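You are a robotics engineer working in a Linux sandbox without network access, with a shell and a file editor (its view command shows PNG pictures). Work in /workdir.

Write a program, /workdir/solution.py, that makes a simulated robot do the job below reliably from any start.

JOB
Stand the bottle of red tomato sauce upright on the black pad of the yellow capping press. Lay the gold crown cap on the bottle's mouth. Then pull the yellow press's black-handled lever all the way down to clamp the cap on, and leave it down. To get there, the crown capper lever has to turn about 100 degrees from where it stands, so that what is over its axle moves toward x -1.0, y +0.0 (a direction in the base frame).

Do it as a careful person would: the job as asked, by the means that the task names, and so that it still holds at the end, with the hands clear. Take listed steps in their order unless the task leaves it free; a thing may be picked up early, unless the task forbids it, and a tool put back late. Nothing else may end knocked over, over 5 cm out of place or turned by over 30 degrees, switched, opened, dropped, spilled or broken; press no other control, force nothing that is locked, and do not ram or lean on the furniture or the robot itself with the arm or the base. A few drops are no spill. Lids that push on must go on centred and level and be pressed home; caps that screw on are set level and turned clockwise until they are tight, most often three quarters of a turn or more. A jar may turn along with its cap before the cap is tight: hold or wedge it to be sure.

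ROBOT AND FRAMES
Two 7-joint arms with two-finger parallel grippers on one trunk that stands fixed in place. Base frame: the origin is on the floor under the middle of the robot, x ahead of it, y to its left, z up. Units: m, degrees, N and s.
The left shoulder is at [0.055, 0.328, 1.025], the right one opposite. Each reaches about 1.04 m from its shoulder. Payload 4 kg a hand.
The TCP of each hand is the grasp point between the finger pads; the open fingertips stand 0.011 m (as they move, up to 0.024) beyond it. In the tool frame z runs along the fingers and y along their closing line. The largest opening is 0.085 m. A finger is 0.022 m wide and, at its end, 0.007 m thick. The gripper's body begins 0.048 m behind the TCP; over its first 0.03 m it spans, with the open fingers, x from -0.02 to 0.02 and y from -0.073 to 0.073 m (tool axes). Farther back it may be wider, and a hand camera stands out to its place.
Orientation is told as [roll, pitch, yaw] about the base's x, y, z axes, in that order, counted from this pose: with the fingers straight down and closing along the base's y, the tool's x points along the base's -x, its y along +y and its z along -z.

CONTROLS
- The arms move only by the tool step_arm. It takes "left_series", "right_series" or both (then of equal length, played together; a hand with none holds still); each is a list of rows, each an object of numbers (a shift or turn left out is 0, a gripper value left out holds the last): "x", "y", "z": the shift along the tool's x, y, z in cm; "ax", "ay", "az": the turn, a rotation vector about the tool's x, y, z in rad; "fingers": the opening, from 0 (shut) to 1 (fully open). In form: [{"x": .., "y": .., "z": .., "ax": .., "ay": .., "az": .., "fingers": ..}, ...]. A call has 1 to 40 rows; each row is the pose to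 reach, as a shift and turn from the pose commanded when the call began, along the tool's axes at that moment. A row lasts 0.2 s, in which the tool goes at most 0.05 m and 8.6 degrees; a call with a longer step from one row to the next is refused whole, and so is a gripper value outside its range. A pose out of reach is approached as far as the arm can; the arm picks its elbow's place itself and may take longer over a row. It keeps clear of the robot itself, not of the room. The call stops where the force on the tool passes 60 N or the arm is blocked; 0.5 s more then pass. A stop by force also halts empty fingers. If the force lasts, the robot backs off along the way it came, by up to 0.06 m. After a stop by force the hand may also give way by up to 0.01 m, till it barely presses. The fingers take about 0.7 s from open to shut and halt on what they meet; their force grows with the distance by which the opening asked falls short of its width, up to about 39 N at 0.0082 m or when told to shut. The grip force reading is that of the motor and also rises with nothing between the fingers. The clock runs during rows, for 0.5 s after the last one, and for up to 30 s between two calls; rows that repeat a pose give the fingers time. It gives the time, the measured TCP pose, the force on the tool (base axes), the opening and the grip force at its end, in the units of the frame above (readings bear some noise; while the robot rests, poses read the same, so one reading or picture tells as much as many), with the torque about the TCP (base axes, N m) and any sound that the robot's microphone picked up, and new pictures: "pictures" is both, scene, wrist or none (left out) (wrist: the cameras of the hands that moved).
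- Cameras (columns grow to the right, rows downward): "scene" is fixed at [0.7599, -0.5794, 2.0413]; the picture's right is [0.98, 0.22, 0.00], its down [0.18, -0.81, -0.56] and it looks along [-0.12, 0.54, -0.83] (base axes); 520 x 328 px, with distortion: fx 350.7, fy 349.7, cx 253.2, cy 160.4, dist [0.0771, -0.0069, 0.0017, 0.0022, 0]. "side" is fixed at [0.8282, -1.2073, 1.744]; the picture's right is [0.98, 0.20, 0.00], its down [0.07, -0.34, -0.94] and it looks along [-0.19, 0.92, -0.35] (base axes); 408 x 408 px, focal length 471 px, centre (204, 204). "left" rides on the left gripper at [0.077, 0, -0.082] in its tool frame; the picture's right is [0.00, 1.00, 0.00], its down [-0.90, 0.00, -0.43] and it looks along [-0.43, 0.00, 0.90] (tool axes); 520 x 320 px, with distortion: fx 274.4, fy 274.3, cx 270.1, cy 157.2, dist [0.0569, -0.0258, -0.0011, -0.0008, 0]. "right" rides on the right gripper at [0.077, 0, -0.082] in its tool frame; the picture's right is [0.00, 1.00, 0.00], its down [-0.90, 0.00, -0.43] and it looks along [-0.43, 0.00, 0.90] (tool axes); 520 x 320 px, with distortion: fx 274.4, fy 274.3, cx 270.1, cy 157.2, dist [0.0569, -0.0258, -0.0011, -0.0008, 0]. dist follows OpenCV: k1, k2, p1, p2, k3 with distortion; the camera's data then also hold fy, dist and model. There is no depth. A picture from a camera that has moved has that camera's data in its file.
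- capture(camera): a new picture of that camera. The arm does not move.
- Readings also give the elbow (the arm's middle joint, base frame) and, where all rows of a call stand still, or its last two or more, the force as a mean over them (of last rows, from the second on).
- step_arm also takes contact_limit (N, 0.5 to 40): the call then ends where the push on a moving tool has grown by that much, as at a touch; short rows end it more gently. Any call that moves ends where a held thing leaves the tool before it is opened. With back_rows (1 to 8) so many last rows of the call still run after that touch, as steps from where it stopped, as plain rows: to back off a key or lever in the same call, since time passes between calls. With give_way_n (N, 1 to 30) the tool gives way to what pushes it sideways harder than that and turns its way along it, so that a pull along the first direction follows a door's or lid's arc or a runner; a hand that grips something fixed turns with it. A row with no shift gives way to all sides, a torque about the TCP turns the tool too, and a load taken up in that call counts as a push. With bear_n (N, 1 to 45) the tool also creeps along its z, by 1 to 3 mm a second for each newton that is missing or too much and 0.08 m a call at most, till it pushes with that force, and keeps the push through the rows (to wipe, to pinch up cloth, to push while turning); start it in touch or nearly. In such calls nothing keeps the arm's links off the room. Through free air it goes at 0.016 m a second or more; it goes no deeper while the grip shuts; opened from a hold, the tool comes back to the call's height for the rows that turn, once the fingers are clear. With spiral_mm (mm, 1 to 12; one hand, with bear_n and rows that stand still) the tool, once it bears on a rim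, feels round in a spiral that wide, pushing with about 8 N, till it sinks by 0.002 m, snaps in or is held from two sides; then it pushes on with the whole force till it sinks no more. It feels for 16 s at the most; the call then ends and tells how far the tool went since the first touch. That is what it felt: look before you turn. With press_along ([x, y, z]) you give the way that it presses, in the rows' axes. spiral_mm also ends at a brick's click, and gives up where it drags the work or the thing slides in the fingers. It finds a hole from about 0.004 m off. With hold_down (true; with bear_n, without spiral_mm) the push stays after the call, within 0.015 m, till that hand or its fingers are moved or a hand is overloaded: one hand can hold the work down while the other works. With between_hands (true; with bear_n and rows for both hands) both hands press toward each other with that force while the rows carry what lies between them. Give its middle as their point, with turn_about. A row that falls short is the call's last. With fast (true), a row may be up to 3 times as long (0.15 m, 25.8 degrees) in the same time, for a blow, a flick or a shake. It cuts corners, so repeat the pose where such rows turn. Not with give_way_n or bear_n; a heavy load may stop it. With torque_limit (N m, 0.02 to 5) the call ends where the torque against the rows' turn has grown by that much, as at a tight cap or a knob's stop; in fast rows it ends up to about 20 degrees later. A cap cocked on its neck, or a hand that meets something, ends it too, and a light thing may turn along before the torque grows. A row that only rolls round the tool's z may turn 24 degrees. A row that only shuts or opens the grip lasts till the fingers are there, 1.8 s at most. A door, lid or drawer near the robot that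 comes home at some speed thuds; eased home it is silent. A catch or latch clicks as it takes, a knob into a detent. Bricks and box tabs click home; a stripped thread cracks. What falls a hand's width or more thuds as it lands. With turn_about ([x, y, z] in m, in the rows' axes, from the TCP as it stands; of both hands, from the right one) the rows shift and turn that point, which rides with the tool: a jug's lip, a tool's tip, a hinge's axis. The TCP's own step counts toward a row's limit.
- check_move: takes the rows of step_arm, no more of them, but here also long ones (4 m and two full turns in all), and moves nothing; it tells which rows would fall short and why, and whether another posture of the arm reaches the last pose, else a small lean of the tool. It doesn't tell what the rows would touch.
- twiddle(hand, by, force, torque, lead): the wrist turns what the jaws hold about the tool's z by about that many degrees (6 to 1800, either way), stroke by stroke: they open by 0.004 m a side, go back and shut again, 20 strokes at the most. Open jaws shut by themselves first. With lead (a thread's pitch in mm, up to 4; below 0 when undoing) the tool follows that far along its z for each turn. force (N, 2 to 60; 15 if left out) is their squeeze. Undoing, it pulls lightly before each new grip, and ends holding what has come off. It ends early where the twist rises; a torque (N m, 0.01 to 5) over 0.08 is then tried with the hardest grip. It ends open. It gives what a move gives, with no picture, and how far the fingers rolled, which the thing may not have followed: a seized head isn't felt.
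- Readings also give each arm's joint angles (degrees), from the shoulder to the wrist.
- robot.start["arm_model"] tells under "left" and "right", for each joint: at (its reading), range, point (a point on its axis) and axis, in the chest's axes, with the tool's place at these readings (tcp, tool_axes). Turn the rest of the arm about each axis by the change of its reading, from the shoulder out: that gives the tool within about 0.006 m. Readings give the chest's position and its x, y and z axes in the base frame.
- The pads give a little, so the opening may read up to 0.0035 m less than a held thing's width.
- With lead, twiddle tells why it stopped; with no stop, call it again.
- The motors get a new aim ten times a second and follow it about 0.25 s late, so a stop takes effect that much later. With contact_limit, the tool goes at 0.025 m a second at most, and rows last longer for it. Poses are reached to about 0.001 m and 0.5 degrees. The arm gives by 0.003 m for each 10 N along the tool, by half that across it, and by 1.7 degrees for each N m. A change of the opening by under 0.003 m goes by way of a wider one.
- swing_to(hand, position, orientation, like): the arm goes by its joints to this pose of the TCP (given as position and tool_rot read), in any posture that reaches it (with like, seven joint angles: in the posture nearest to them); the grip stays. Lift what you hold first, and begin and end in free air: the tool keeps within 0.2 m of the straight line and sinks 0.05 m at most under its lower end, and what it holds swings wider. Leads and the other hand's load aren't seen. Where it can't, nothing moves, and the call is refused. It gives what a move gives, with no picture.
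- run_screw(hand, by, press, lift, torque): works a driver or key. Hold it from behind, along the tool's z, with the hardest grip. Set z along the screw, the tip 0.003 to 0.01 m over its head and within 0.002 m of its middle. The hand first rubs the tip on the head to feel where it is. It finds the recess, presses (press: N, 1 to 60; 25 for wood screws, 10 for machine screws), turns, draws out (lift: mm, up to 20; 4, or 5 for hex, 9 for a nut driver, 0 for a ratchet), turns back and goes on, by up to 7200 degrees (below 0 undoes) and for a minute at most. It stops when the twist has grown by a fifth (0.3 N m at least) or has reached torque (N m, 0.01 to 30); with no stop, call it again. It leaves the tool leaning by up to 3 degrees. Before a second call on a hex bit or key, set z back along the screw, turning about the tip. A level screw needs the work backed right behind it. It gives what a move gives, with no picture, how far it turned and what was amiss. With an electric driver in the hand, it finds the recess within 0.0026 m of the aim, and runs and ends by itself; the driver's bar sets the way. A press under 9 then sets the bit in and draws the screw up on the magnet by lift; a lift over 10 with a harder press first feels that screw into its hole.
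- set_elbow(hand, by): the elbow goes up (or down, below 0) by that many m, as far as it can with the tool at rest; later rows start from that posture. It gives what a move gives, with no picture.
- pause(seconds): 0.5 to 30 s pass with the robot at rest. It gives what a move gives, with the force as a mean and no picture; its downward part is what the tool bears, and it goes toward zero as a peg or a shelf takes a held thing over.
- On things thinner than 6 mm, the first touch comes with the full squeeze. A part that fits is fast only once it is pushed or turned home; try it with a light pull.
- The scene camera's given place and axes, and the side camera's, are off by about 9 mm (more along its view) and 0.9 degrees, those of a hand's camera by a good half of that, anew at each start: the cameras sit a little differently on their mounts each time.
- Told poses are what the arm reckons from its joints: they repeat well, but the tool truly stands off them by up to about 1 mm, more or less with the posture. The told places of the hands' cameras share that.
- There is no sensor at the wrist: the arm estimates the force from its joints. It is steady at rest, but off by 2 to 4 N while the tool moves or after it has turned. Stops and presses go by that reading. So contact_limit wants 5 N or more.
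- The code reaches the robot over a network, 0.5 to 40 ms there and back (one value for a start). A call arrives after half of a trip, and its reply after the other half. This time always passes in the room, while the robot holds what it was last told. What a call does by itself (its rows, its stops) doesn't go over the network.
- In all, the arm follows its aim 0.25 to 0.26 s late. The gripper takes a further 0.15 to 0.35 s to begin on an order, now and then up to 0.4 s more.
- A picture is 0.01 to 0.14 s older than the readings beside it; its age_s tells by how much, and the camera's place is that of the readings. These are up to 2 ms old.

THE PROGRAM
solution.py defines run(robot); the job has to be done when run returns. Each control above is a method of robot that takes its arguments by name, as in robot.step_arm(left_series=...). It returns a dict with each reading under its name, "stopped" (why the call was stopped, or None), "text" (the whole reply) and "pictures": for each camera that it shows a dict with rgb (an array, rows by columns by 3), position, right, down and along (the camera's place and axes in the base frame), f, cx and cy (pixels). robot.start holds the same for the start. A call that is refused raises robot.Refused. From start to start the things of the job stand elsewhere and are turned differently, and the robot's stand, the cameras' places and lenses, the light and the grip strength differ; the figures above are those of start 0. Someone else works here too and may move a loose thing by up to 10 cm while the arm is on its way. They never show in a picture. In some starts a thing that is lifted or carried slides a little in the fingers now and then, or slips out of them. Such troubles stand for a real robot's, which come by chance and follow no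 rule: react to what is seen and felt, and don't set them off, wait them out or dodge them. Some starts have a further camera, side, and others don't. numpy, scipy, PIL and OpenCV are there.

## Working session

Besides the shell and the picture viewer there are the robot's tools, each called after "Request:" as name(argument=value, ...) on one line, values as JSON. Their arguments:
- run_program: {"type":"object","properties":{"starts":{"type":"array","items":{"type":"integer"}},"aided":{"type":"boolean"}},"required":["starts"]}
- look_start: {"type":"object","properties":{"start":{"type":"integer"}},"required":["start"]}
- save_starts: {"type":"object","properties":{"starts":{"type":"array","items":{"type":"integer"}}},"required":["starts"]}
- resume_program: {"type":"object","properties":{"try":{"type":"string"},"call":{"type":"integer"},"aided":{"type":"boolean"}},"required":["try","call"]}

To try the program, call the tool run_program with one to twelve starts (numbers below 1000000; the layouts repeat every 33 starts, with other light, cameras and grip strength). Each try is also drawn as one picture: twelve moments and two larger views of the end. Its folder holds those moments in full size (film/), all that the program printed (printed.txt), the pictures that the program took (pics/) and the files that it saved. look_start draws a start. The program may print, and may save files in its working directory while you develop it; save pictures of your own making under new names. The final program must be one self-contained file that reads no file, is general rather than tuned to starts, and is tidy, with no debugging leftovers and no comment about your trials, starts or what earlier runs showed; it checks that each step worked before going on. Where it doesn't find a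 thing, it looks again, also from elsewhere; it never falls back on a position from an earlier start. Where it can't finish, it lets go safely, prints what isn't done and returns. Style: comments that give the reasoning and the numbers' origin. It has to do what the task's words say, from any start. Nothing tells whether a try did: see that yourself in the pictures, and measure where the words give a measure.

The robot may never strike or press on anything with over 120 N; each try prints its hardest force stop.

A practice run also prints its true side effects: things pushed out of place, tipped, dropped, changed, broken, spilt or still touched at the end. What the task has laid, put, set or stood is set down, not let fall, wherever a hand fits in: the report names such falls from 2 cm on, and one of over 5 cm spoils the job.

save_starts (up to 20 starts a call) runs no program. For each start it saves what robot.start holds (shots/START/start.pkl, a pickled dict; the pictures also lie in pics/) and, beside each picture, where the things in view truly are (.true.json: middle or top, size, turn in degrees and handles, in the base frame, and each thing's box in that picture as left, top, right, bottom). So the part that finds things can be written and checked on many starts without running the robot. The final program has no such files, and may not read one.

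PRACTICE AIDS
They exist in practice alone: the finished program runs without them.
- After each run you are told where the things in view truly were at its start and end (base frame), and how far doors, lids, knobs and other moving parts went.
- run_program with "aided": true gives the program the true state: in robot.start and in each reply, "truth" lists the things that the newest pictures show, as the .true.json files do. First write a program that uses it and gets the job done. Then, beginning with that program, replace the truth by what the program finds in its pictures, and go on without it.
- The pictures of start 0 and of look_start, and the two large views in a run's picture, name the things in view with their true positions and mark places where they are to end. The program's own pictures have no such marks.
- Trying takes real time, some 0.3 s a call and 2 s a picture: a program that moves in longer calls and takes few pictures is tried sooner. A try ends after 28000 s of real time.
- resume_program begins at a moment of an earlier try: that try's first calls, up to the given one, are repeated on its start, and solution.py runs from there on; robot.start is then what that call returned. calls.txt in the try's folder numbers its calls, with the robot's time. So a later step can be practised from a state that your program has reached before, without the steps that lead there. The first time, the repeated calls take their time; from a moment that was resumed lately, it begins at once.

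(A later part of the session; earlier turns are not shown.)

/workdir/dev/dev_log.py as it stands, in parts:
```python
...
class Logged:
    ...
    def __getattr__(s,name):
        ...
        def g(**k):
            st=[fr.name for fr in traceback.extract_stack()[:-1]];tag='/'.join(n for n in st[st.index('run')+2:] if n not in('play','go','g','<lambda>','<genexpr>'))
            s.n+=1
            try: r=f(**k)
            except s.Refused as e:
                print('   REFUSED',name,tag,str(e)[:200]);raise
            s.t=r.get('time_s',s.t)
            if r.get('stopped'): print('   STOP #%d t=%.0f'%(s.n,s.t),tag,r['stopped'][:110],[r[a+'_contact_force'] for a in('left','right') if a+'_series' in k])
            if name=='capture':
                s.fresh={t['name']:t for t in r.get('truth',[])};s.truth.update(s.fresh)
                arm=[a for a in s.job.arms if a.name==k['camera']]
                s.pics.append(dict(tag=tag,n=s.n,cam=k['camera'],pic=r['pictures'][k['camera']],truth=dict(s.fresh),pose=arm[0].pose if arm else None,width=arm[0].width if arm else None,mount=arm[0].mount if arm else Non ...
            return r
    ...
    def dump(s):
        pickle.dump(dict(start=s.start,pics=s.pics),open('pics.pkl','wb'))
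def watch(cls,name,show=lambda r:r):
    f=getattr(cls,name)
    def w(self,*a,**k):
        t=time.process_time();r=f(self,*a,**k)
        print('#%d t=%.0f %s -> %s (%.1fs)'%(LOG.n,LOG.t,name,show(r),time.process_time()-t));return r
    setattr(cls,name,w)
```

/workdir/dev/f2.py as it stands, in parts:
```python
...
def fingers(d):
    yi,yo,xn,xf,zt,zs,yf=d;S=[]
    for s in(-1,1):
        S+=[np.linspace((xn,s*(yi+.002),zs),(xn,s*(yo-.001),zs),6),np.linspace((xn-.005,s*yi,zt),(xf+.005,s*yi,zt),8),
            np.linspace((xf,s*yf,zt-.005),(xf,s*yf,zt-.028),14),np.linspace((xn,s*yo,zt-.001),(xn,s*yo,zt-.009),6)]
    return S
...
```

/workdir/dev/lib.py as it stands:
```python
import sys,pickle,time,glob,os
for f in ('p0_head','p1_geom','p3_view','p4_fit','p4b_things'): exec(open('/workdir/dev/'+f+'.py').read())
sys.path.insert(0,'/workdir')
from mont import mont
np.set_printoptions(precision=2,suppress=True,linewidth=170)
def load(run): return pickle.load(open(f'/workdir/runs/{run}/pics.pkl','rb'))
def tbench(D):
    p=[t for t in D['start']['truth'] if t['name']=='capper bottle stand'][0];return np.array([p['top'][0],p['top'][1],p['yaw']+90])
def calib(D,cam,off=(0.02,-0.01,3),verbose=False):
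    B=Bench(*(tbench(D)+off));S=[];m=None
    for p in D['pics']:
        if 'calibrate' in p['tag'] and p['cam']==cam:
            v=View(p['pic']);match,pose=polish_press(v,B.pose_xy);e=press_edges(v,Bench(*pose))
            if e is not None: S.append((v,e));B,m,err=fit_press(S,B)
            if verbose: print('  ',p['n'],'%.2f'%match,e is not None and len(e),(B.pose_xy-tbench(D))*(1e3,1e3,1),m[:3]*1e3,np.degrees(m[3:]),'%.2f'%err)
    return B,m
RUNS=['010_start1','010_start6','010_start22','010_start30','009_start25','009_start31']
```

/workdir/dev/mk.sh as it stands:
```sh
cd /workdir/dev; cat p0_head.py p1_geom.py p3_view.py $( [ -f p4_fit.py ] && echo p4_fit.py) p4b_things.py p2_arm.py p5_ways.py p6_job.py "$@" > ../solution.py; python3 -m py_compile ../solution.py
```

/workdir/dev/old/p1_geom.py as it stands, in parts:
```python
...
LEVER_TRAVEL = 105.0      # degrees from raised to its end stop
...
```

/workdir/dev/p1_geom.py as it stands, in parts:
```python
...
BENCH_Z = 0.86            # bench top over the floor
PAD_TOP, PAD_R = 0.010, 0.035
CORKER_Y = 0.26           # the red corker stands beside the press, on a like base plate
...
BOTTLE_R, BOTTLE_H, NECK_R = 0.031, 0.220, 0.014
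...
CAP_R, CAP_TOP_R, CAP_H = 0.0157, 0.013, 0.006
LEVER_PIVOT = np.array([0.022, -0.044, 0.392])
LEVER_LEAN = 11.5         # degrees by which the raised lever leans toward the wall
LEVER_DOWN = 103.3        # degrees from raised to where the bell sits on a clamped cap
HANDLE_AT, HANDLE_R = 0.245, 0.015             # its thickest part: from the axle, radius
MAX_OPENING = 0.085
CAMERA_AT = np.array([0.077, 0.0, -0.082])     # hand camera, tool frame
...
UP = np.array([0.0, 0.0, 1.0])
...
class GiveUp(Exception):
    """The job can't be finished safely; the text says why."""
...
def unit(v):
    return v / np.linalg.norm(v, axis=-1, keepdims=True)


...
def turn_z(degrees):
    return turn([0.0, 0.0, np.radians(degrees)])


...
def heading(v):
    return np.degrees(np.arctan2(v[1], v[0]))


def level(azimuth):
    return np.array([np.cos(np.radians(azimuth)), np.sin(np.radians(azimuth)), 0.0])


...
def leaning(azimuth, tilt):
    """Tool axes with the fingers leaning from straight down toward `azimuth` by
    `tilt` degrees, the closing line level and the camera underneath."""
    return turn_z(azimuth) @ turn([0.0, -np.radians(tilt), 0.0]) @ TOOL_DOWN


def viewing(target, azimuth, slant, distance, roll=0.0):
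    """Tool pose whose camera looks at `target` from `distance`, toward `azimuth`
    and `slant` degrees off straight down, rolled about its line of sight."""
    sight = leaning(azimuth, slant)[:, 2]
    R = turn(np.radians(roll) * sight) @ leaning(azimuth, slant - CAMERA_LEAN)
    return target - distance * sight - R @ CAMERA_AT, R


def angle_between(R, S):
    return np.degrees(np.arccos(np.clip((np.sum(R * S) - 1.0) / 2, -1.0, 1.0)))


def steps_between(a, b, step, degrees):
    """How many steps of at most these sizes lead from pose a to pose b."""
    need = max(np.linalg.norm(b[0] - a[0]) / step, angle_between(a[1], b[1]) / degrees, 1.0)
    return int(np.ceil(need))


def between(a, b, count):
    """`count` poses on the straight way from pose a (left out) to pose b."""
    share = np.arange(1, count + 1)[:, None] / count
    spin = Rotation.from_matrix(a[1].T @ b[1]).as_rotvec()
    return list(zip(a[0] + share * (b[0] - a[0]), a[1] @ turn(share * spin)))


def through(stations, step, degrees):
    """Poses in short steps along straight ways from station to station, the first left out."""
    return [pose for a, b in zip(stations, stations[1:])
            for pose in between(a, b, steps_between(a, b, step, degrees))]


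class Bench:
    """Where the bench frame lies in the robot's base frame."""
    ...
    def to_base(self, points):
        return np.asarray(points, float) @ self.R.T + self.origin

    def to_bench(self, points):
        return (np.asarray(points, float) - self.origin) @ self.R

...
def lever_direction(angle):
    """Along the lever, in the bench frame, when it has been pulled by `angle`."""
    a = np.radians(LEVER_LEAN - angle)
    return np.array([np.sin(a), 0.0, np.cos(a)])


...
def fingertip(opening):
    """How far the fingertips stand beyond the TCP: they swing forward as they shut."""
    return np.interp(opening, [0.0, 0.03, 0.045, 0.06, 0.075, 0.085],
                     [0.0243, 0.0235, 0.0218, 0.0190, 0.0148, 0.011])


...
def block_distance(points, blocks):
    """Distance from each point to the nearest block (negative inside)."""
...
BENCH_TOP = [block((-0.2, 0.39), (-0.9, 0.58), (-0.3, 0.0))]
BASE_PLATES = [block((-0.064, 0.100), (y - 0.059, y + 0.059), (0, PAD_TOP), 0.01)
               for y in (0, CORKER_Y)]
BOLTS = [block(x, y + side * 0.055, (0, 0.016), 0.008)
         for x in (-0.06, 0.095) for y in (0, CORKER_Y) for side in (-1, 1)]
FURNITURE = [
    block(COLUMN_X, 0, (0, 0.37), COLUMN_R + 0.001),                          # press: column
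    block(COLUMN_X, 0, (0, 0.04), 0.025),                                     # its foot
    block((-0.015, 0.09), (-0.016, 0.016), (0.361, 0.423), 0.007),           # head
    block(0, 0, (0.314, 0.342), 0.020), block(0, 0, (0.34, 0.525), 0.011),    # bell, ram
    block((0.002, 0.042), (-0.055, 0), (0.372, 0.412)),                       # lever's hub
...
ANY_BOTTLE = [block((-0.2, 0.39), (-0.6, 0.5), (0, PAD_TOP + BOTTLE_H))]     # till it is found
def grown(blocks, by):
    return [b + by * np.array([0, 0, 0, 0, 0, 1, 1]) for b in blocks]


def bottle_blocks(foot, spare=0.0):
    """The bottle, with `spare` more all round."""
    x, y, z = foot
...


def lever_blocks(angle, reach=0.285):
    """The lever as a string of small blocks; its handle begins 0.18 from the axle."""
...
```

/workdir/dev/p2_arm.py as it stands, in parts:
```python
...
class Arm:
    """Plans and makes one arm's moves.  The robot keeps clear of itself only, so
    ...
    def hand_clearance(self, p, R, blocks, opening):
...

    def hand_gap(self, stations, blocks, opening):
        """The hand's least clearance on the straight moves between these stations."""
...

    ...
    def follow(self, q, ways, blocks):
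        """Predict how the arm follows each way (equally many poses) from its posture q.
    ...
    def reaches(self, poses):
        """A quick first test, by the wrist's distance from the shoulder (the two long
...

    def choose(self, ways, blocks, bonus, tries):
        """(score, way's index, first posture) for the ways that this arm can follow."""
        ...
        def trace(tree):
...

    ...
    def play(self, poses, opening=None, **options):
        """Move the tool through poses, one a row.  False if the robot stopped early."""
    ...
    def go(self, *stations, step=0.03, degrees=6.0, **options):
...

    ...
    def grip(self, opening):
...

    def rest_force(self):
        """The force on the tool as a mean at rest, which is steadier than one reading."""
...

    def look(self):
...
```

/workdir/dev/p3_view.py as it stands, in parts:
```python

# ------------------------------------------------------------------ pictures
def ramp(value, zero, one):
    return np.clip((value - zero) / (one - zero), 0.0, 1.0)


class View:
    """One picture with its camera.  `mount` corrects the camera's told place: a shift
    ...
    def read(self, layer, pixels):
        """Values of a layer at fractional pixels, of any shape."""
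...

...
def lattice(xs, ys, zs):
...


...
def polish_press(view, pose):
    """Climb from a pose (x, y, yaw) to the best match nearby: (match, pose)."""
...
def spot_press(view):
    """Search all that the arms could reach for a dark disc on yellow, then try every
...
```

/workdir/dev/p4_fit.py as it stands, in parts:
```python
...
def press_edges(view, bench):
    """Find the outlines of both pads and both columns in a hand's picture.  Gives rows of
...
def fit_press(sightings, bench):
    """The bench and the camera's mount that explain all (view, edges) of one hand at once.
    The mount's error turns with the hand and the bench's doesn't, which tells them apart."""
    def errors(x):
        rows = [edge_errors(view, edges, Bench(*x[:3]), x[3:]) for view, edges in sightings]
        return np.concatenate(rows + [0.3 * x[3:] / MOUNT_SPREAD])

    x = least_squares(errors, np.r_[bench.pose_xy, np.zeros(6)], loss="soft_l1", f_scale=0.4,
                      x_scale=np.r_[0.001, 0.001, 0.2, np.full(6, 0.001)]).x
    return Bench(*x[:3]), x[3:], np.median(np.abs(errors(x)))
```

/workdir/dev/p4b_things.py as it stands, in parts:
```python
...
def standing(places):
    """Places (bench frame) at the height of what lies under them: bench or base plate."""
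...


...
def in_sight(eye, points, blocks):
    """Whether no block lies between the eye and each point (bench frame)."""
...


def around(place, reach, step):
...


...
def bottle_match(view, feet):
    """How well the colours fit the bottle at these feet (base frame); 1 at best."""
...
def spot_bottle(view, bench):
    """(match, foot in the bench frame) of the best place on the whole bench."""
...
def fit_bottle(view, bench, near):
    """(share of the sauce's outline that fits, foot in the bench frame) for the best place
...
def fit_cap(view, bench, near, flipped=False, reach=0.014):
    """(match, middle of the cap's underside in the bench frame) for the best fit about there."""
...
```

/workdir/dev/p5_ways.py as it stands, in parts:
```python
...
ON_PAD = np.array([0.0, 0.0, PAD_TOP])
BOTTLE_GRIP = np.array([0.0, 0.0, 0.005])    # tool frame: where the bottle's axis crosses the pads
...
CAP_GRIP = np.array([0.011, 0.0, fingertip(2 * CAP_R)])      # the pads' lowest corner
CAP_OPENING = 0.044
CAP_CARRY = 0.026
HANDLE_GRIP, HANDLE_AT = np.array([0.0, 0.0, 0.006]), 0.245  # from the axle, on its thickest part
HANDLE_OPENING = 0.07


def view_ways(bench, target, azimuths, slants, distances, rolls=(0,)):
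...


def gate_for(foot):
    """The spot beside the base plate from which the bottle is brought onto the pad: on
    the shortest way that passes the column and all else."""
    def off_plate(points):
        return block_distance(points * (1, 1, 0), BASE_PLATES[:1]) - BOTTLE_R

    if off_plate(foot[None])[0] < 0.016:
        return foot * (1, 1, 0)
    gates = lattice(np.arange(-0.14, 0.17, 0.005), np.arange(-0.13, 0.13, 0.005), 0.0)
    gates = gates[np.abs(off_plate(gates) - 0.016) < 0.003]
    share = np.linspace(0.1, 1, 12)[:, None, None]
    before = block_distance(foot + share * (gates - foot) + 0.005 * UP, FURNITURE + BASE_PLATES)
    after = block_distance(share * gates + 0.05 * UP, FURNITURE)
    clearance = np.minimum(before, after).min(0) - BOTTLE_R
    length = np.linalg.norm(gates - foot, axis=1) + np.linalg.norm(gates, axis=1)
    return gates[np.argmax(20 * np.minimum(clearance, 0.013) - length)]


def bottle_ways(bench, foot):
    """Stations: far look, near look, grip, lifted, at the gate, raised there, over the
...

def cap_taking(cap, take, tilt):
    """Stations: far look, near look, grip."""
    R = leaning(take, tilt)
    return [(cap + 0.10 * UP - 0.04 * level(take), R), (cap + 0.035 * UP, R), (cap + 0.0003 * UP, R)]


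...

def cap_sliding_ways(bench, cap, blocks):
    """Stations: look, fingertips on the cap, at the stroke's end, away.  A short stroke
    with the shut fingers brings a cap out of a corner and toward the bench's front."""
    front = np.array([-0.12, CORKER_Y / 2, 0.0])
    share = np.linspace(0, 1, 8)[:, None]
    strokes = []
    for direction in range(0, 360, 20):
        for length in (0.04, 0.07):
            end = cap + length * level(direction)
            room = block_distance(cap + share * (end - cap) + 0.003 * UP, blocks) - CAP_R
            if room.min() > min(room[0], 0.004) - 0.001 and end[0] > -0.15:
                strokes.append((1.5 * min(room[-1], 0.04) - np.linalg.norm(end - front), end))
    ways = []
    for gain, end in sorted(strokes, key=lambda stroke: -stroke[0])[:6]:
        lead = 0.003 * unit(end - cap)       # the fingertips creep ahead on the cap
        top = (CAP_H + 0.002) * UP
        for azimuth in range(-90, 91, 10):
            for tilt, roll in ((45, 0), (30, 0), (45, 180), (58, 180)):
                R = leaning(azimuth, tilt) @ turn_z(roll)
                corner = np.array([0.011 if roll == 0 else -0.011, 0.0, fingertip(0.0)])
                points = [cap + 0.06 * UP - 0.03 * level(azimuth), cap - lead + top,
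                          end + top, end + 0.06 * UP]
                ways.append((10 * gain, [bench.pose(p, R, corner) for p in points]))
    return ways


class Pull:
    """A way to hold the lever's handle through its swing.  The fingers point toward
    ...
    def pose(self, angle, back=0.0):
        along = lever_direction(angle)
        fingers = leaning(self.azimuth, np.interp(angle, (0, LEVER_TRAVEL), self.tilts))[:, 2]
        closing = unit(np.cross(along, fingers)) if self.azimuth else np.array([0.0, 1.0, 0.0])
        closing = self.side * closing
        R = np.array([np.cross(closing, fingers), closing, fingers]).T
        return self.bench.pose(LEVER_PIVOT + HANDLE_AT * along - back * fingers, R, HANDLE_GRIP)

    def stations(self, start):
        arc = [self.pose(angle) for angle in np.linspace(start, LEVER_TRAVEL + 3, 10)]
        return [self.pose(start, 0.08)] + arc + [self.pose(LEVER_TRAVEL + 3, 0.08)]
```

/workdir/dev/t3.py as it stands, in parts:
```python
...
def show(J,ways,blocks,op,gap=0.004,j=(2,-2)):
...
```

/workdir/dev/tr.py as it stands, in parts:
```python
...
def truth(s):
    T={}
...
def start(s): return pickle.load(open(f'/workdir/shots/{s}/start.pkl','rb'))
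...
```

```bash
cd /workdir/dev; python3 - <<'E'
s=open('p5_ways.py').read()
s=s.replace('''HANDLE_GRIP, HANDLE_AT = np.array([0.0, 0.0, 0.006]), 0.245  # from the axle, on its thickest part
HANDLE_OPENING = 0.07
''','''HANDLE_GRIP = np.array([0.0, 0.0, 0.006])
HANDLE_OPENING = 0.07
LEVER_PULLED = 85.0       # so far the lever runs free; the bell meets the cap some 12 degrees later
''')
s=s.replace('''def gate_for(foot):''','''def shows_cap(eye, cap):
    """Whether a camera there sees a cap whole, from the foot of its near side up."""
    foot = cap + CAP_R * unit((eye - cap) * (1, 1, 0)) + 0.003 * UP
    return in_sight(eye, foot[None], BASE_PLATES + BOLTS + FURNITURE)[0]


def shut_corner(roll):
    """The lowest corner of the shut fingertips, with the camera underneath (0) or on top."""
    return np.array([0.011 if roll == 0 else -0.011, 0.0, fingertip(0.0)])


def gate_for(foot):''')
a=s.index('def cap_taking');b=s.index('def cap_sliding_ways')
s=s[:a]+'''def cap_taking(cap, take):
    """(preference, stations: far look, near look, grip, lifted) for the pads' lowest corner.
    Only at 45 degrees or flatter does the hand fit under the bell, and only so steep does
    its camera stay off the bench."""
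    R = leaning(take, 45)
    points = [cap + 0.10 * UP - 0.04 * level(take), cap + 0.035 * UP, cap + 0.0003 * UP,
              np.r_[cap[:2], max(CAP_CARRY, cap[2] + 0.012)]]
    hidden = sum(not shows_cap(p + R @ (CAMERA_AT - CAP_GRIP), cap) for p in points[:2])
    return -0.4 * hidden, [(p, R) for p in points]


def cap_ways(bench, cap, mouth):
    """Stations: those of taking it, by way of, beside the bottle, risen, over the mouth.
    The cap travels low, so that a slip is a short one, and rises last."""
    ways = []
    for take in range(-100, 121, 10):
        seeing, taking = cap_taking(cap, take)
        lifted, R = taking[-1]
        for put in range(-45, 61, 15):
            if abs(take - put) > 90:
                continue
            S = leaning(put, 45)
            beside = np.r_[mouth[:2], lifted[2]] - 0.11 * level(put)
            vias = [((lifted + beside) / 2, leaning((take + put) / 2, 45))]
            vias += [(lifted - back * level(take), R) for back in (0.1, 0.22)]
            for k, via in enumerate(vias):
                stations = taking + [via, (beside, S), (np.r_[beside[:2], mouth[2] + 0.012], S),
                                     (mouth + 0.008 * UP, S)]
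                if via[0][0] > -0.17:       # not out over the bench's edge
                    liking = seeing - 0.002 * (abs(take - put) + abs(put)) - 0.1 * k
                    ways.append((liking, [bench.pose(p, T, CAP_GRIP) for p, T in stations]))
    return ways


def cap_turning_ways(bench, cap):
    """Stations: those of taking it, risen, at the bench's front, rolled by halves, lowered,
    away.  Taken at 45 degrees and let go at 78 with the hand rolled over, a cap has turned
    by 123 degrees and tips the rest of the way.  So flat a hand needs the bench's edge."""
    ways = []
    for take in range(-100, 121, 20):
        seeing, taking = cap_taking(cap, take)
        risen = np.r_[cap[:2], 0.06]
        for y in (-0.3, -0.2, CORKER_Y / 2, 0.38):
            spot = np.array([-0.125, y, 0.06])
            for put in (-25, 0, 25):
                S, flat = leaning(put, 45), leaning(put, 78) @ turn_z(180)
                for side in (-1, 1):
                    stations = taking + [(risen, taking[-1][1]), (spot, S), (spot, S @ turn_z(90 * side)),
                                         (spot, S @ turn_z(180)), (spot * (1, 1, 0.4), flat), (spot, flat)]
                    liking = seeing - 0.002 * abs(take - put) - np.linalg.norm(spot - risen)
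                    ways.append((liking, [bench.pose(p, T, CAP_GRIP) for p, T in stations]))
    return ways


'''+s[b:]
s=s.replace('''                corner = np.array([0.011 if roll == 0 else -0.011, 0.0, fingertip(0.0)])
''','').replace("[bench.pose(p, R, corner) for p in points]","[bench.pose(p, R, shut_corner(roll)) for p in points]")
s=s.replace("np.interp(angle, (0, LEVER_TRAVEL), self.tilts)","np.interp(angle, (0, LEVER_PULLED), self.tilts)")
a=s.index('    def stations(self, start):')
s=s[:a]+'''    def stations(self, start):
        arc = [self.pose(angle) for angle in np.linspace(start, LEVER_PULLED, 8)]
        return [self.pose(start, 0.08)] + arc + [self.pose(LEVER_PULLED, 0.08)]


class Push:
    """A way to press the handle down from above with the shut fingertips.  Clamping takes
    about 24 N there, which is more than a grip holds for sure by friction."""

    def __init__(self, bench, azimuth, tilt, roll):
        self.bench, self.corner = bench, shut_corner(roll)
        self.R = leaning(azimuth, tilt) @ turn_z(roll)

    def pose(self, angle):
        top = LEVER_PIVOT + HANDLE_AT * lever_direction(angle) + HANDLE_R * lever_direction(angle - 90)
        return self.bench.pose(top, self.R, self.corner)

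    def stations(self, start):
        return [self.pose(angle) for angle in np.linspace(start - 14, LEVER_DOWN + 8, 7)]

    def angle(self, pose):
        """The lever's angle when the fingertips, at this pose of the hand, lie on the handle."""
        x, _, z = self.bench.to_bench(pose[0] + pose[1] @ self.corner) - LEVER_PIVOT
        return LEVER_LEAN + np.degrees(np.arctan2(-x, z) + np.arcsin(HANDLE_R / np.hypot(x, z)))
'''
open('p5_ways.py','w').write(s)
E
cat > p6_job.py <<'E'


# ------------------------------------------------------------------ the job
class Job:
    def __init__(self, robot):
        self.robot = robot
        self.arms = [Arm(robot, name, self) for name in ("left", "right")]
        self.arms[0].other, self.arms[1].other = self.arms[::-1]
        self.working = None       # the one arm that is away from its resting posture
        self.bench = None
        self.doubt = 0.05         # how far off the bench may be: so much by a fixed camera
        self.apparent = {}        # the bench as each fixed camera sees it
        self.press_views = []     # pictures of the bench from the hands' calibration
        self.bottle = None        # middle of its foot in the bench frame, while that is known
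        self.cap = None           # the same for the cap
        self.flipped = False      # whether the cap lies upside down
        self.lost_at = None       # where the thing that is missing was last
        self.lever = 0.0          # degrees pulled
        self.done = 0             # how many of the three steps
        self.random = np.random.default_rng(0)

    # ---- getting an arm to the work
    def room(self, bottle=True, lever=True):
        blocks = grown(BASE_PLATES + BOLTS + FURNITURE + lever * lever_blocks(self.lever), self.doubt)
        if bottle:
            blocks += ANY_BOTTLE if self.bottle is None else bottle_blocks(self.bottle)
        return blocks

    def rank(self, ways, blocks, opening, arms, gap):
        """(score, arm, way's index, first posture), best first, for the ways on which
        the hand stays `gap` clear of the blocks and which an arm can follow."""
        ranking, gaps = [], {}
        for arm in arms:
            bonus = {}
            for i, (liking, stations) in enumerate(ways):
                if arm.reaches(stations):
                    if i not in gaps:
                        gaps[i] = arm.hand_gap(stations, blocks, opening)
                    if gaps[i] > gap:
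                        bonus[i] = liking + 50 * min(gaps[i] - gap - 0.012, 0)
            order = sorted(bonus, key=bonus.get, reverse=True)
            found = []
            for first in range(0, len(order), 60):
                batch = order[first:first + 60]
                legs = [list(zip(ways[i][1], ways[i][1][1:])) for i in batch]
                counts = np.max([[steps_between(a, b, 0.06, 12.0) for a, b in leg] for leg in legs], 0)
                tracks = [ways[i][1][:1] + [pose for (a, b), count in zip(leg, counts)
                                            for pose in between(a, b, count)]
                          for i, leg in zip(batch, legs)]
                chosen = arm.choose(tracks, BENCH_TOP + blocks, [bonus[i] for i in batch], 14)
                found += [(score + 0.4 * (arm is self.working), arm, batch[k], q) for score, k, q in chosen]
                if len(found) >= 40:
                    break
            ranking += found
        return sorted(ranking, key=lambda entry: -entry[0])

    def swing(self, arm, posture):
        """Through open air, if possible wide of the bottle, which may have been moved."""
        if self.working not in (None, arm) and not self.park():
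            return False
        self.working = arm
        if self.bottle is None:
            self.rise(arm)
            return arm.swing(posture, BENCH_TOP + self.room(bottle=False), ANY_BOTTLE)
        return any(arm.swing(posture, BENCH_TOP + self.room(), bottle_blocks(self.bottle, spare))
                   for spare in ((0.0,) if self.done else (0.1, 0.0)))

    def rise(self, arm):
        """With the bottle out of sight, a low hand first goes back the way it points, and up."""
        p, R = arm.aim
        if arm.hand_clearance(p, R, ANY_BOTTLE, arm.opening) > 0:
            return
        blocks = self.room(bottle=False)
        for back in (0.1, 0.03, 0.2):
            behind = p - back * level(heading(R[:, 2]))
            stations = [arm.aim, (behind, R), (np.r_[behind[:2], BENCH_Z + 0.34], R)]
            if (arm.hand_gap(stations, blocks, arm.opening) > 0
                    and arm.follow(arm.q[None], [through(stations, 0.05, 10)], blocks)[1][0] > 0):
                arm.go(*stations[1:])
                return

    def park(self):
        if self.working and self.swing(self.working, self.working.home):
            self.working = None
        return self.working is None

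    def begin(self, ways, blocks, opening, arms, gap):
        """Bring an arm to the first station of the best way: (arm, way's index), or None."""
        ranking = self.rank(ways, blocks, opening, arms, gap)
        for _, arm, index, posture in ranking[:1] + ranking[1::max(1, len(ranking) // 6)]:
            if self.swing(arm, posture) and arm.go(ways[index][1][0], opening=opening):
                return arm, index
        return None

    def begin_work(self, ways_for, blocks, opening, gap):
        """As begin, with the arm's camera calibrated first.  `ways_for` lists the ways on a
        given bench.  Gives (arm, way's index, its stations), or None."""
        ranking = self.rank(ways_for(self.bench), blocks, opening, self.arms, gap)
        for arm in dict.fromkeys(entry[1] for entry in ranking):
            if arm.mount is not None or self.calibrate(arm):
                self.bench = arm.bench
                ways = ways_for(self.bench)
                begun = self.begin(ways, blocks, opening, [arm], gap)
                if begun:
                    return arm, begun[1], ways[begun[1]][1]
        return None

    # ---- the press
    def find_press(self):
        """A fixed camera tells roughly where the press is; a hand's camera then measures it."""
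        match, pose = 0.0, None
        for name, view in self.first_views():
            seen = spot_press(view)
            if seen[0] > PRESS_SURE and name in ("scene", "side"):
                self.apparent[name] = Bench(*seen[1])
            if seen[0] > match:
                match, pose = seen
            if match > PRESS_SURE and name == "side":
                break
        if match < PRESS_SURE:
            raise GiveUp("the yellow press is not to be seen")
        self.bench = Bench(*pose)
        arms = sorted(self.arms, key=lambda arm: np.linalg.norm(arm.shoulder - self.bench.origin))
        if not any(self.calibrate(arm) for arm in arms):
            raise GiveUp("no hand gets a good look at the press")

    def first_views(self):
        pictures = self.robot.start["pictures"]
        for name in ("scene", "side"):
            if name in pictures:
                yield name, View(pictures[name])

    def calibrate(self, arm):
        """Look at the press in four well different orientations of the hand, which gives
        both the bench and the way that this hand's camera sits on its mount."""
        target = np.array([0.0, 0.08, 0.03])       # between the pads of press and corker
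        used, sightings = [], []
        for _ in range(7):
            if self.press_views:
                ways = view_ways(self.bench, target, range(-60, 61, 20), (32, 45, 58), (0.44, 0.52),
                                 (0, 90, 180, 270))
            else:
                ways = view_ways(self.bench, target, range(-45, 61, 15), (38, 48), (0.56, 0.62))
            ways = [(min([angle_between(stations[0][1], R) for R in used] + [80]) / 50
                     - np.linalg.norm(stations[0][0] - self.bench.origin), stations)
                    for _, stations in ways]
            if not self.begin(ways, self.room(), MAX_OPENING, [arm], 0.03):
                continue
            used.append(arm.pose[1])
            view = arm.look()
            match, pose = polish_press(view, self.bench.pose_xy)
            if match < 0.7 and not self.press_views:
                match, pose = spot_press(view)
            edges = press_edges(view, Bench(*pose)) if match > PRESS_SURE else None
            if edges is not None:
                sightings.append((view, edges))
                self.press_views.append(view)
                bench, mount = fit_press(sightings, Bench(*pose))
                if self.doubt or len(sightings) == 4:
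                    self.bench, self.doubt = bench, 0.012 if len(self.press_views) < 2 else 0.0
                if len(sightings) == 4:
                    break
        if len(sightings) >= 2:
            arm.bench, arm.mount = fit_press(sightings, self.bench)
            self.bench = arm.bench
        return arm.mount is not None

    # ---- finding the loose things
    def search(self, name, spots, see, height, distance):
        """Look from near at one likely place after the other: where the thing was last, where
        the pictures at hand seem to show it, then all along the bench; then all once more, from
        other sides.  `spots` lists (match, place) in a picture, `see` says if a look found it."""
        for _ in range(2):
            views = [(View(self.robot.capture(camera=camera)["pictures"][camera]), bench)
                     for camera, bench in self.apparent.items()]
            if self.lost_at is None:
                views += [(view, self.bench) for view in self.press_views[:4]]
            leads = sorted((lead for view, bench in views for lead in spots(view, bench)),
                           key=lambda lead: -lead[0])
            targets = [] if self.lost_at is None else [self.lost_at]
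            targets += [place for match, place in leads[:6] if match > 0.33]
            targets += list(lattice((-0.08, 0.18), (0.13, -0.17, 0.4, -0.45), 0.0)) + [np.array([-0.1, -0.7, 0.0])]
            looked = []
            for target in targets:
                if all(np.linalg.norm(target - old) > 0.05 for old in looked):
                    looked.append(target)
                    view = self.look_at(target + height * UP, distance)
                    if view and see(view, target):
                        self.lost_at = None
                        return
            self.park()
        raise GiveUp(f"the {name} is not to be found on the bench")

    def look_at(self, target, distance):
        """A hand's picture of that place with nothing in between, from a side drawn by lot."""
        blocks = BASE_PLATES + FURNITURE + ([] if self.bottle is None else bottle_blocks(self.bottle - 0.004 * UP))
        sights = [(azimuth, slant, far, roll) for azimuth in range(-90, 91, 15) for slant in (25, 40, 55, 70)
                  for far in (distance, 1.25 * distance) for roll in (0, 180)
                  if in_sight(target - far * leaning(azimuth, slant)[:, 2], target[None], blocks)[0]]
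        likings = [0.5 * self.random.random() - abs(slant - 45) / 60 - 2 * far - roll / 900
                   for _, slant, far, roll in sights]
        begun = self.begin_work(lambda bench: [(liking, [bench.pose(*viewing(target, *sight))])
                                               for liking, sight in zip(likings, sights)],
                                self.room(), MAX_OPENING, 0.02)
        return begun and begun[0].look()

    def search_bottle(self):
        def see(view, _):
            match, foot = spot_bottle(view, self.bench)
            self.bottle = foot if match > BOTTLE_SURE else None
            return self.bottle is not None

        self.search("bottle", lambda view, bench: [spot_bottle(view, bench)], see, 0.08, 0.45)

    def measure_bottle(self, view, near):
        """Find the bottle in a low view: about there, or wherever it has been moved."""
        fitting, foot = fit_bottle(view, self.bench, near)
        if fitting < BOTTLE_FITS:
            match, foot = spot_bottle(view, self.bench)
            if match > BOTTLE_SURE:
                fitting, foot = fit_bottle(view, self.bench, foot)
        self.bottle, self.lost_at = (foot, None) if fitting >= BOTTLE_FITS else (None, near)
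        return self.bottle

    def cap_spots(self, view, bench):
        return cap_spots(view, bench, FURNITURE + bottle_blocks(self.bottle))

    def search_cap(self):
        self.search("cap", self.cap_spots, lambda view, near: self.measure_cap(view, near) is not None,
                    CAP_H, 0.24)

    def measure_cap(self, view, near):
        """Find the cap in a view from near: about there, or wherever else it lies."""
        def best_of(places):
            fits = [(*fit_cap(view, self.bench, place, flipped), flipped)
                    for place in places for flipped in (False, True)]
            eye = self.bench.to_bench(view.position)
            fits = [fit for fit in fits if np.linalg.norm(fit[1] - eye) < 0.36
                    and block_distance(fit[1][None], BOLTS)[0] > 0.005]
            return max(fits, key=lambda fit: fit[0], default=(0.0, None, False))

        match, place, flipped = best_of([near])
        if match < CAP_SURE:
            match, place, flipped = best_of([place for _, place in self.cap_spots(view, self.bench)])
        if match < CAP_SURE:
            self.cap, self.lost_at = None, near
        else:
            # What the cap lies on gives its height better than the picture does.
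            self.cap = standing(place) if place[2] < 0.1 else np.r_[place[:2], self.mouth()[2]]
            self.flipped, self.lost_at = flipped, None
        return self.cap

    def approach(self, arm, stations, place, measure, blocks):
        """Close in on a thing from the first station to the last, and measure it anew at each
        before that, for it may be moved meanwhile.  Gives how far it is from `place` (base
        axes); or None, after backing out, if the way doesn't suit where it is now."""
        shift = np.zeros(3)
        for k in range(len(stations) - 1):
            seen = measure(arm.look(), place + shift @ self.bench.R)
            if seen is not None and np.linalg.norm(seen - place) < 0.012:
                new = self.bench.R @ (seen - place)
                ahead = [(p + new, R) for p, R in stations[k + 1:]]
                if arm.hand_gap(ahead, blocks, arm.opening) > 0 and arm.go(ahead[0], step=0.012):
                    shift = new
                    continue
            arm.go(*[(p + shift, R) for p, R in stations[k::-1]])
            return None
        return shift

    # ---- step 1: the bottle
    def stand_bottle(self):
        """Till the bottle is seen on the pad's middle.  The press clamps one that is up to
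        0.005 m off, so later tries settle for less than the first."""
        measured = False
        for attempt in range(8):
            if self.bottle is None:
                self.search_bottle()
            elif measured and np.linalg.norm(self.bottle - ON_PAD) < 0.0022 + 0.0003 * attempt:
                return
            place, blocks = self.bottle, self.room(bottle=False)
            begun = self.begin_work(lambda bench: bottle_ways(bench, place), blocks, MAX_OPENING, 0.004)
            if not begun:
                raise GiveUp("no arm finds a clear way to the bottle")
            arm, _, stations = begun
            shift = self.approach(arm, stations[:3], place, self.measure_bottle, blocks)
            if shift is not None:
                self.carry_bottle(arm, stations, shift)
            measured = True
        raise GiveUp("the bottle won't stand on the middle of the pad")

    def carry_bottle(self, arm, stations, shift):
        """Grip the bottle, bring it over the pad and set it down; or set it down on the way
        if it can't be kept in the hand.  Then step back and measure where it stands."""
        lifted, gate, raised, over, down, _ = stations[3:]
        unloaded = arm.rest_force()[2]
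        arm.grip(0.0)
        slid = 0.0
        arrived = self.holds_bottle(arm)
        # The way is made in short legs.  The full bottle weighs about 7 N; if the hand doesn't
        # bear that after one, the bottle has slid down in the fingers: lift it anew from there.
        for p, R in through([(lifted[0] + shift - 0.001 * UP, lifted[1]), gate, raised, over], 0.03, 12.0):
            if not arrived:
                break
            arrived = arm.go((p + slid * UP, R), step=0.012, degrees=4.0) and self.holds_bottle(arm)
            if arrived and unloaded - arm.rest_force()[2] < 2.5:
                self.set_down(arm, p[2] - down[0][2] + slid + PAD_TOP + 0.005)
                ground = standing(self.under_hand(arm))[2]
                slid = max(arm.pose[0][2] - (down[0][2] - PAD_TOP + ground), 0.0)
                arrived = (self.holds_bottle(arm) and slid < 0.05
                           and arm.go((p + slid * UP, R), step=0.012))
        if self.holds_bottle(arm):
            self.set_down(arm, arm.pose[0][2] - down[0][2] + (0.004 if arrived else 0.015))
        arm.grip(MAX_OPENING)
        foot = standing(self.under_hand(arm))
        arm.go((arm.aim[0] - 0.12 * level(heading(arm.aim[1][:, 2])) + 0.02 * UP, arm.aim[1]), step=0.02)
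        self.measure_bottle(arm.look(), foot)

    def under_hand(self, arm):
        return self.bench.to_bench(arm.pose[0] + arm.pose[1] @ BOTTLE_GRIP)

    @staticmethod
    def holds_bottle(arm):
        return 0.052 < arm.width < 0.067

    @staticmethod
    def set_down(arm, most):
        """Lower what is held till it touches.  The force reading wanders while the arm
        moves, so a touch counts only if a second try ends at the same height."""
        lowest, last = arm.aim[0][2] - most, None
        for _ in range(5):
            if arm.shift((lowest - arm.aim[0][2]) * UP, step=0.004, contact_limit=6):
                return
            if last is not None and last - arm.pose[0][2] < 0.0015:
                return
            last = arm.pose[0][2]

    # ---- step 2: the cap
    def mouth(self):
        return self.bottle + BOTTLE_H * UP

    def cap_room(self):
        """The cap may touch the mouth, so the bottle counts a little lower than it is."""
        return self.room(bottle=False) + bottle_blocks(self.bottle - 0.008 * UP)

    def lay_cap(self):
        """Till the cap is seen on the mouth (True), or the bottle is no longer on the pad."""
        for attempt in range(12):
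            if self.bottle is None:
                return False
            if self.cap is None:
                self.search_cap()
            place, mouth, blocks = self.cap, self.mouth(), self.cap_room()
            if np.linalg.norm(place - mouth) < min(0.003 + 0.0003 * attempt, 0.005) and not self.flipped:
                return True
            turning = self.flipped
            begun = self.begin_work(lambda bench: cap_turning_ways(bench, place) if turning
                                    else cap_ways(bench, place, mouth), blocks, CAP_OPENING, 0.002)
            if not begun:
                self.slide_cap()
                continue
            arm, _, stations = begun
            shift = self.approach(arm, stations[:3], place, self.watch_cap, blocks)
            if shift is None or self.flipped != turning:
                if shift is not None:
                    arm.go(stations[1], stations[0])
                continue
            arm.grip(0.0)
            if self.carry_cap(arm, [(stations[3][0] + shift, stations[3][1])] + stations[4:-2]):
                if turning:
                    self.turn_cap_over(arm, *stations[-2:])
                else:
                    self.put_cap_on(arm, stations, shift)
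        raise GiveUp("the cap won't lie on the middle of the bottle's mouth")

    def watch_cap(self, view, near):
        """As measure_cap, but a cap that is hidden behind a base plate stays as it was seen."""
        if shows_cap(self.bench.to_bench(view.position), near):
            return self.measure_cap(view, near)
        return near

    def carry_cap(self, arm, stations):
        """False, with the open hand lifted off, if the cap is missed or lost on the way."""
        for pose in [arm.aim] + stations:
            if not ((pose is arm.aim or arm.go(pose, step=0.02, degrees=4.0)) and self.holds_cap(arm)):
                self.cap, self.lost_at = None, standing(self.bench.to_bench(arm.pose[0] + arm.pose[1] @ CAP_GRIP))
                if self.holds_cap(arm):
                    self.set_down(arm, arm.pose[0][2] - BENCH_Z)
                arm.grip(CAP_OPENING)
                arm.shift(0.02 * UP)
                return False
        return True

    @staticmethod
    def holds_cap(arm):
        return 0.024 < arm.width < 0.036

    def put_cap_on(self, arm, stations, shift):
        risen, over = stations[-2:]
        if not self.carry_cap(arm, [risen]):
            return
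        view = arm.look()
        if bottle_match(view, self.bench.to_base(around(self.bottle, 0.006, 0.003))).max() < 0.4:
            back = stations[5:3:-1] + [(p + shift, R) for p, R in stations[3:1:-1]]
            if self.carry_cap(arm, back):
                arm.grip(CAP_OPENING)
                arm.go(stations[1], stations[0])
            self.bottle, self.lost_at = None, ON_PAD
            return
        if not self.carry_cap(arm, [over]):
            return
        arm.shift(-0.0077 * UP, step=0.002)
        arm.grip(CAP_OPENING)
        # Back out just over the cap; from 0.04 m farther off it shows clear of the fingers.
        arm.go(over, (over[0] + 0.04 * unit(risen[0] - over[0]), over[1]), step=0.008)
        self.measure_cap(arm.look(), self.mouth())
        arm.go(risen, step=0.02)

    def turn_cap_over(self, arm, lowered, away):
        if self.carry_cap(arm, [lowered]):
            arm.grip(CAP_OPENING)
            arm.go(away)
            self.cap, self.lost_at = None, standing(self.bench.to_bench(lowered[0]))

    def slide_cap(self):
        place, blocks = self.cap, self.room()
        begun = self.begin_work(lambda bench: cap_sliding_ways(bench, place, blocks), blocks, 0.0, 0.001)
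        if not begun:
            raise GiveUp("no arm finds a clear way for the cap")
        arm, _, (look, on, end, away) = begun
        arm.grip(CAP_OPENING)
        seen = self.watch_cap(arm.look(), place)
        arm.grip(0.0)
        if seen is None or np.linalg.norm(seen - place) > 0.006:
            return
        arm.go((on[0] + self.bench.R @ (seen - place), on[1]), step=0.012)
        # Under 8 N the rubber holds the cap better than the wood does.
        arm.play([arm.aim] * 5 + through([arm.aim, end], 0.006, 4.0), bear_n=8,
                 press_along=(-UP @ on[1]).tolist())
        arm.aim = arm.pose
        arm.go(away, opening=0.0)
        self.cap, self.lost_at = None, standing(self.bench.to_bench(end[0] + end[1] @ shut_corner(0)))

    # ---- step 3: the lever
    def pull_lever(self):
        """Bring the lever over by its handle, through the part of its way that takes no force."""
        choices = [(azimuth, tilts, side) for azimuth in (0, -60, -40, 40, 60, 80)
                   for tilts in ((80, 64), (90, 78), (100, 80), (90, 90), (110, 94)) for side in (1, -1)]
        for _ in range(4):
            begun = self.begin_work(
                lambda bench: [(0.3 * (choice[0] == 0), Pull(bench, *choice).stations(self.lever))
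                               for choice in choices], self.room(lever=False), HANDLE_OPENING, 0.004)
            if not begun:
                raise GiveUp("no arm finds a clear way to the lever")
            arm, pull = begun[0], Pull(self.bench, *choices[begun[1]])
            held = arm.go(pull.pose(self.lever), step=0.02)
            # The handle twists between the pads as it comes over; a fresh grip halfway eases that.
            while held and self.lever < LEVER_PULLED:
                arm.grip(0.0)
                angles = np.linspace(self.lever, min(self.lever + 45, LEVER_PULLED), 19)
                held = abs(arm.width - 2 * HANDLE_R) < 0.008
                if held:
                    held = arm.play([pull.pose(angle) for angle in angles[1:]])
                    self.lever = min(angles, key=lambda angle: np.linalg.norm(pull.pose(angle)[0] - arm.aim[0]))
                arm.grip(0.045)
            arm.grip(HANDLE_OPENING)
            arm.go(pull.pose(self.lever, 0.08), step=0.02)
            arm.look()
            if self.lever > LEVER_PULLED - 10:
                return
        raise GiveUp("the lever won't come over")

    def press_lever(self):
        """Press the lever down to its stop, which the hand feels."""
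        choices = [(azimuth, tilt, roll) for azimuth in (0, -20, 20, -40, 40)
                   for tilt in (25, 40, 55) for roll in (0, 180)]
        for force in (34, 45):
            begun = self.begin_work(
                lambda bench: [(-abs(choice[0]) / 150, Push(bench, *choice).stations(self.lever))
                               for choice in choices], self.room(lever=False), 0.0, 0.004)
            if not begun:
                raise GiveUp("no arm finds a clear way to press the lever home")
            arm, push = begun[0], Push(self.bench, *choices[begun[1]])
            arm.grip(0.0)
            # The last stretch goes at under 0.01 m/s: the arm stops a quarter of a second late.
            arm.go(*[push.pose(angle) for angle in np.linspace(self.lever - 10, 95, 4)], step=0.005, contact_limit=15)
            arm.go(*[push.pose(angle) for angle in np.linspace(98, LEVER_DOWN + 8, 4)], step=0.0019, contact_limit=force)
            met, self.lever = arm.stopped, min(push.angle(arm.pose), LEVER_DOWN)
            self.trace(arm, push)
            arm.go(*[push.pose(self.lever - back) for back in (7, 14)], step=0.015)
            arm.grip(MAX_OPENING)
            arm.look()
            if met and self.lever > LEVER_DOWN - 3:
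                return
        raise GiveUp("the lever doesn't go all the way down")

    # ---- all of it
    def run(self):
        self.find_press()
        for _ in range(3):
            self.done = 0
            self.stand_bottle()
            self.done = 1
            if self.lay_cap():
                break
        else:
            raise GiveUp("the bottle doesn't stay on the pad")
        self.done = 2
        self.pull_lever()
        self.press_lever()
        self.done = 3

    def let_go(self):
        """Set down whatever is still held, and take the arm out of the way."""
        arm = self.working
        if arm and arm.opening == 0 and arm.width > 0.01:
            if self.done < 2:
                self.set_down(arm, arm.pose[0][2] - BENCH_Z)
            arm.grip(MAX_OPENING)
            arm.shift(-0.08 * arm.aim[1][:, 2])
        self.park()


def run(robot):
    job = Job(robot)
    try:
        job.run()
    except (GiveUp, robot.Refused) as trouble:
        steps = ["stand the bottle on the pad", "lay the cap on its mouth", "pull the lever down"]
        print(f"Not done: {'; '.join(steps[job.done:])} ({trouble}).")
    job.let_go()
E
python3 - <<'E'
def sub(f,a,b):
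    s=open(f).read();assert s.count(a)==1,(f,a,s.count(a));open(f,'w').write(s.replace(a,b))
sub('p4_fit.py',"return Bench(*x[:3]), x[3:], np.median(np.abs(errors(x)))","return Bench(*x[:3]), x[3:]")
sub('lib.py',"B,m,err=fit_press(S,B)","B,m=fit_press(S,B);err=0")
sub('p3_view.py',"def ramp(value, zero, one):","PRESS_SURE, BOTTLE_SURE, BOTTLE_FITS, CAP_SURE = 0.55, 0.55, 0.35, 0.45\n\n\ndef ramp(value, zero, one):")
E
cat > dev_run.py <<'E'

# ---- dev: vision-only run that logs errors against truth
import io
DET=open('detail.txt','w')
def det(*a): print(*a,file=DET,flush=True)
def TBench():
    q=LOG.truth.get('capper bottle stand');return q and Bench(q['top'][0],q['top'][1],q['yaw']+90)
def terr(name,place,dz):
    t=LOG.fresh.get(name);B=TBench()
    if t is None or B is None: return 'notruth'
    p=B.to_bench(t['centre'])-dz*UP
    return ('true %s tilt %s'%((p*1e3).round(0),t.get('tilt')))+('' if place is None else ' err %s'%((place-p)*1e3).round(1))
def wrapm(cls,name,show):
    f=getattr(cls,name)
    def w(self,*a,**k):
        t=time.process_time();r=f(self,*a,**k)
        det('#%d t=%.0f %s %s (%.1fs)'%(LOG.n,LOG.t,name,show(self,r,*a),time.process_time()-t));return r
    setattr(cls,name,w)
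def wrapf(name,show):
    f=globals()[name]
    def w(*a,**k):
        r=f(*a,**k);det('      ',name,show(r,*a));return r
    globals()[name]=w
wrapf('fit_bottle',lambda r,*a:'%.2f'%r[0]);wrapf('fit_cap',lambda r,*a:'%.2f %s %s'%(r[0],(r[1]*1e3).round(0),a[3:]));wrapf('spot_bottle',lambda r,*a:'%.2f %s'%(r[0],(r[1]*1e3).round(0)))
wrapf('cap_spots',lambda r,*a:' '.join('%.2f%s'%(m,(p[:2]*1e3).round(0)) for m,p in r));wrapf('press_edges',lambda r,*a:None if r is None else len(r))
wrapm(Job,'measure_bottle',lambda s,r,*a:'%s %s'%(None if r is None else (r*1e3).round(1),terr('sauce bottle',r,0.11)))
wrapm(Job,'measure_cap',lambda s,r,*a:'%s %s %s'%(None if r is None else (r*1e3).round(1),'FLIP' if s.flipped else '',terr('crown cap',r,0.003)))
wrapm(Job,'search_bottle',lambda s,r:terr('sauce bottle',s.bottle,0.11))
wrapm(Job,'calibrate',lambda s,r,a:'%s %s %s'%(a.name,r,TBench() and ((s.bench.pose_xy-TBench().pose_xy)*(1e3,1e3,1)).round(1)))
wrapm(Job,'begin_work',lambda s,r,*a:r and (r[0].name,int(r[1])))
for n in('carry_bottle','slide_cap','turn_cap_over','put_cap_on','pull_lever','press_lever','rise','look_at'):
    if n!='rise': wrapm(Job,n,lambda s,r,*a:'')
wrapm(Job,'approach',lambda s,r,*a:None if r is None else (r*1e3).round(1))
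wrapm(Job,'carry_cap',lambda s,r,*a:'%s w=%.4f'%(r,a[0].width))
Job.trace=lambda s,arm,push:det('   pressed to %.1f'%push.angle(arm.pose),arm.force,arm.stopped and arm.stopped[:60])
_rf=Arm.rest_force
def rf(self):
    f=_rf(self);det('       force',f,self.width);return f
Arm.rest_force=rf
_gr=Arm.grip
def gr(self,o):
    _gr(self,o)
    if o==0: det('       grip',self.width)
Arm.grip=gr
_run=run;_Job=Job
class Job(_Job):
    def __init__(s,r): LOG.job=s;super().__init__(r)
def run(robot):
    global LOG
    LOG=Logged(robot)
    try: _run(LOG);print('calls',LOG.n,'cpu %.0f'%time.process_time())
    except Exception: print(traceback.format_exc()[-700:])
    finally: LOG.dump()
E
python3 - <<'E'
s=open('dev_log.py').read()
s=s.replace("""if r.get('stopped'): print('   STOP #%d t=%.0f'%(s.n,s.t),tag,r['stopped'][:110],[r[a+'_contact_force'] for a in('left','right') if a+'_series' in k])""",
"""if r.get('stopped'): (det if 'as much as was asked' in r['stopped'] else lambda *a:(print(*a),det(*a)))('   STOP #%d t=%.0f'%(s.n,s.t),tag,r['stopped'][:110],[r[a+'_contact_force'] for a in('left','right') if a+'_series' in k])
            snd=[l for l in r.get('text','').split('\\n') if 'sound' in l.lower() or 'heard' in l.lower()]
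            if snd: det('   SOUND #%d'%s.n,tag,snd)""")
s=s.replace("st[st.index('run')+2:] if n not in('play','go','g',","st if n not in('run','w','rf','gr','<module>','main','play','go','g',")
s=s[:s.index('def watch')]
open('dev_log.py','w').write(s)
E
sh mk.sh dev_log.py dev_run.py; cat t5.py
```

```text
from t3 import *
for s in map(int,sys.argv[1:]):
    J,b,c=mk(s);J.bottle=ON_PAD
    print(s,c.round(3),[J.bench.to_bench(a.shoulder).round(3) for a in J.arms])
    for op in (0.04,0.0):
      for tilt in (45,30,15):
        o='op %.3f tilt %d '%(op,tilt)
        for take in range(-45,91,15):
            st=[J.bench.pose(p+UP*(0.006 if op==0 else 0),R,np.array([0.011,0,fingertip(op if op==0 else 0.031)])) for p,R in cap_taking(c,take,tilt)]
            cl=[J.arms[0].hand_clearance(p,R,J.cap_room(),op)*1e3 for p,R in (st[0],st[2])]
            r=''.join(a.name[0].upper() if a.reaches(st) and a.choose([st],BENCH_TOP+J.cap_room(),[0],30) else a.name[0] if a.reaches(st) else '-' for a in J.arms)
            o+='|%d:%3.0f %3.0f %s'%(take,*cl,r)
        print(o)
```

Request:
run_program(starts=[0], aided=true)

```text
start 0: the program ran to its end; ended at 202 s after 119 calls; force stops 0; side effects: none; picture: runs/014_start0/film.png
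truly, at the start (base frame, m): sauce bottle middle [0.773, -0.282, 0.97], turned -47.0 degrees; capper bottle stand top [0.786, -0.09, 0.87], turned -90.0 degrees; crown cap middle [0.693, 0.232, 0.863], turned 123.0 degrees; first sauce bottle mouth top [0.773, -0.282, 1.08], turned -47.0 degrees; crown capper lever middle [0.84, -0.134, 1.407], turned to 0.0 degrees (shut 0.0, open 105.0); preserve jar middle [0.321, 0.766, 1.17], turned 2.0 degrees
truly, at the end (base frame, m): sauce bottle middle [0.786, -0.09, 0.98], turned -32.0 degrees; capper bottle stand top [0.786, -0.09, 0.87], turned -90.0 degrees; crown cap middle [-29.1, 37.8, -99.997], turned 108.0 degrees; first sauce bottle mouth top [0.786, -0.09, 1.09], turned -32.0 degrees; crown capper lever middle [0.649, -0.134, 1.247], turned to 103.2 degrees (shut 0.0, open 105.0); preserve jar middle [0.321, 0.766, 1.17], turned 2.0 degrees
truly, parts that move: crown capper lever turns from 0 (shut) to 105 (open) degrees: 0 at the start, 0 to 103.3 on the way, 103.2 at the end; crown capper ram slides from 0 (shut) to 88 (open) mm: 0 at the start, 0 to 86.5 on the way, 86.5 at the end; bottling bench cap drawer slides from 0 (shut) to 234 (open) mm: 0 at the start, 0 to 0 on the way, 0 at the end; bottle corker ram slides from 0 (shut) to 100 (open) mm: 0 at the start, 0 to 0 on the way, 0 at the end; bottling bench cork drawer slides from 0 (shut) to 234 (open) mm: 0 at the start, 0 to 0 on the way, 0 at the end; bottle corker lever turns from 0 (shut) to 105 (open) degrees: 0 at the start, 0 to 0 on the way, 0 at the end
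calls 119 cpu 11
```

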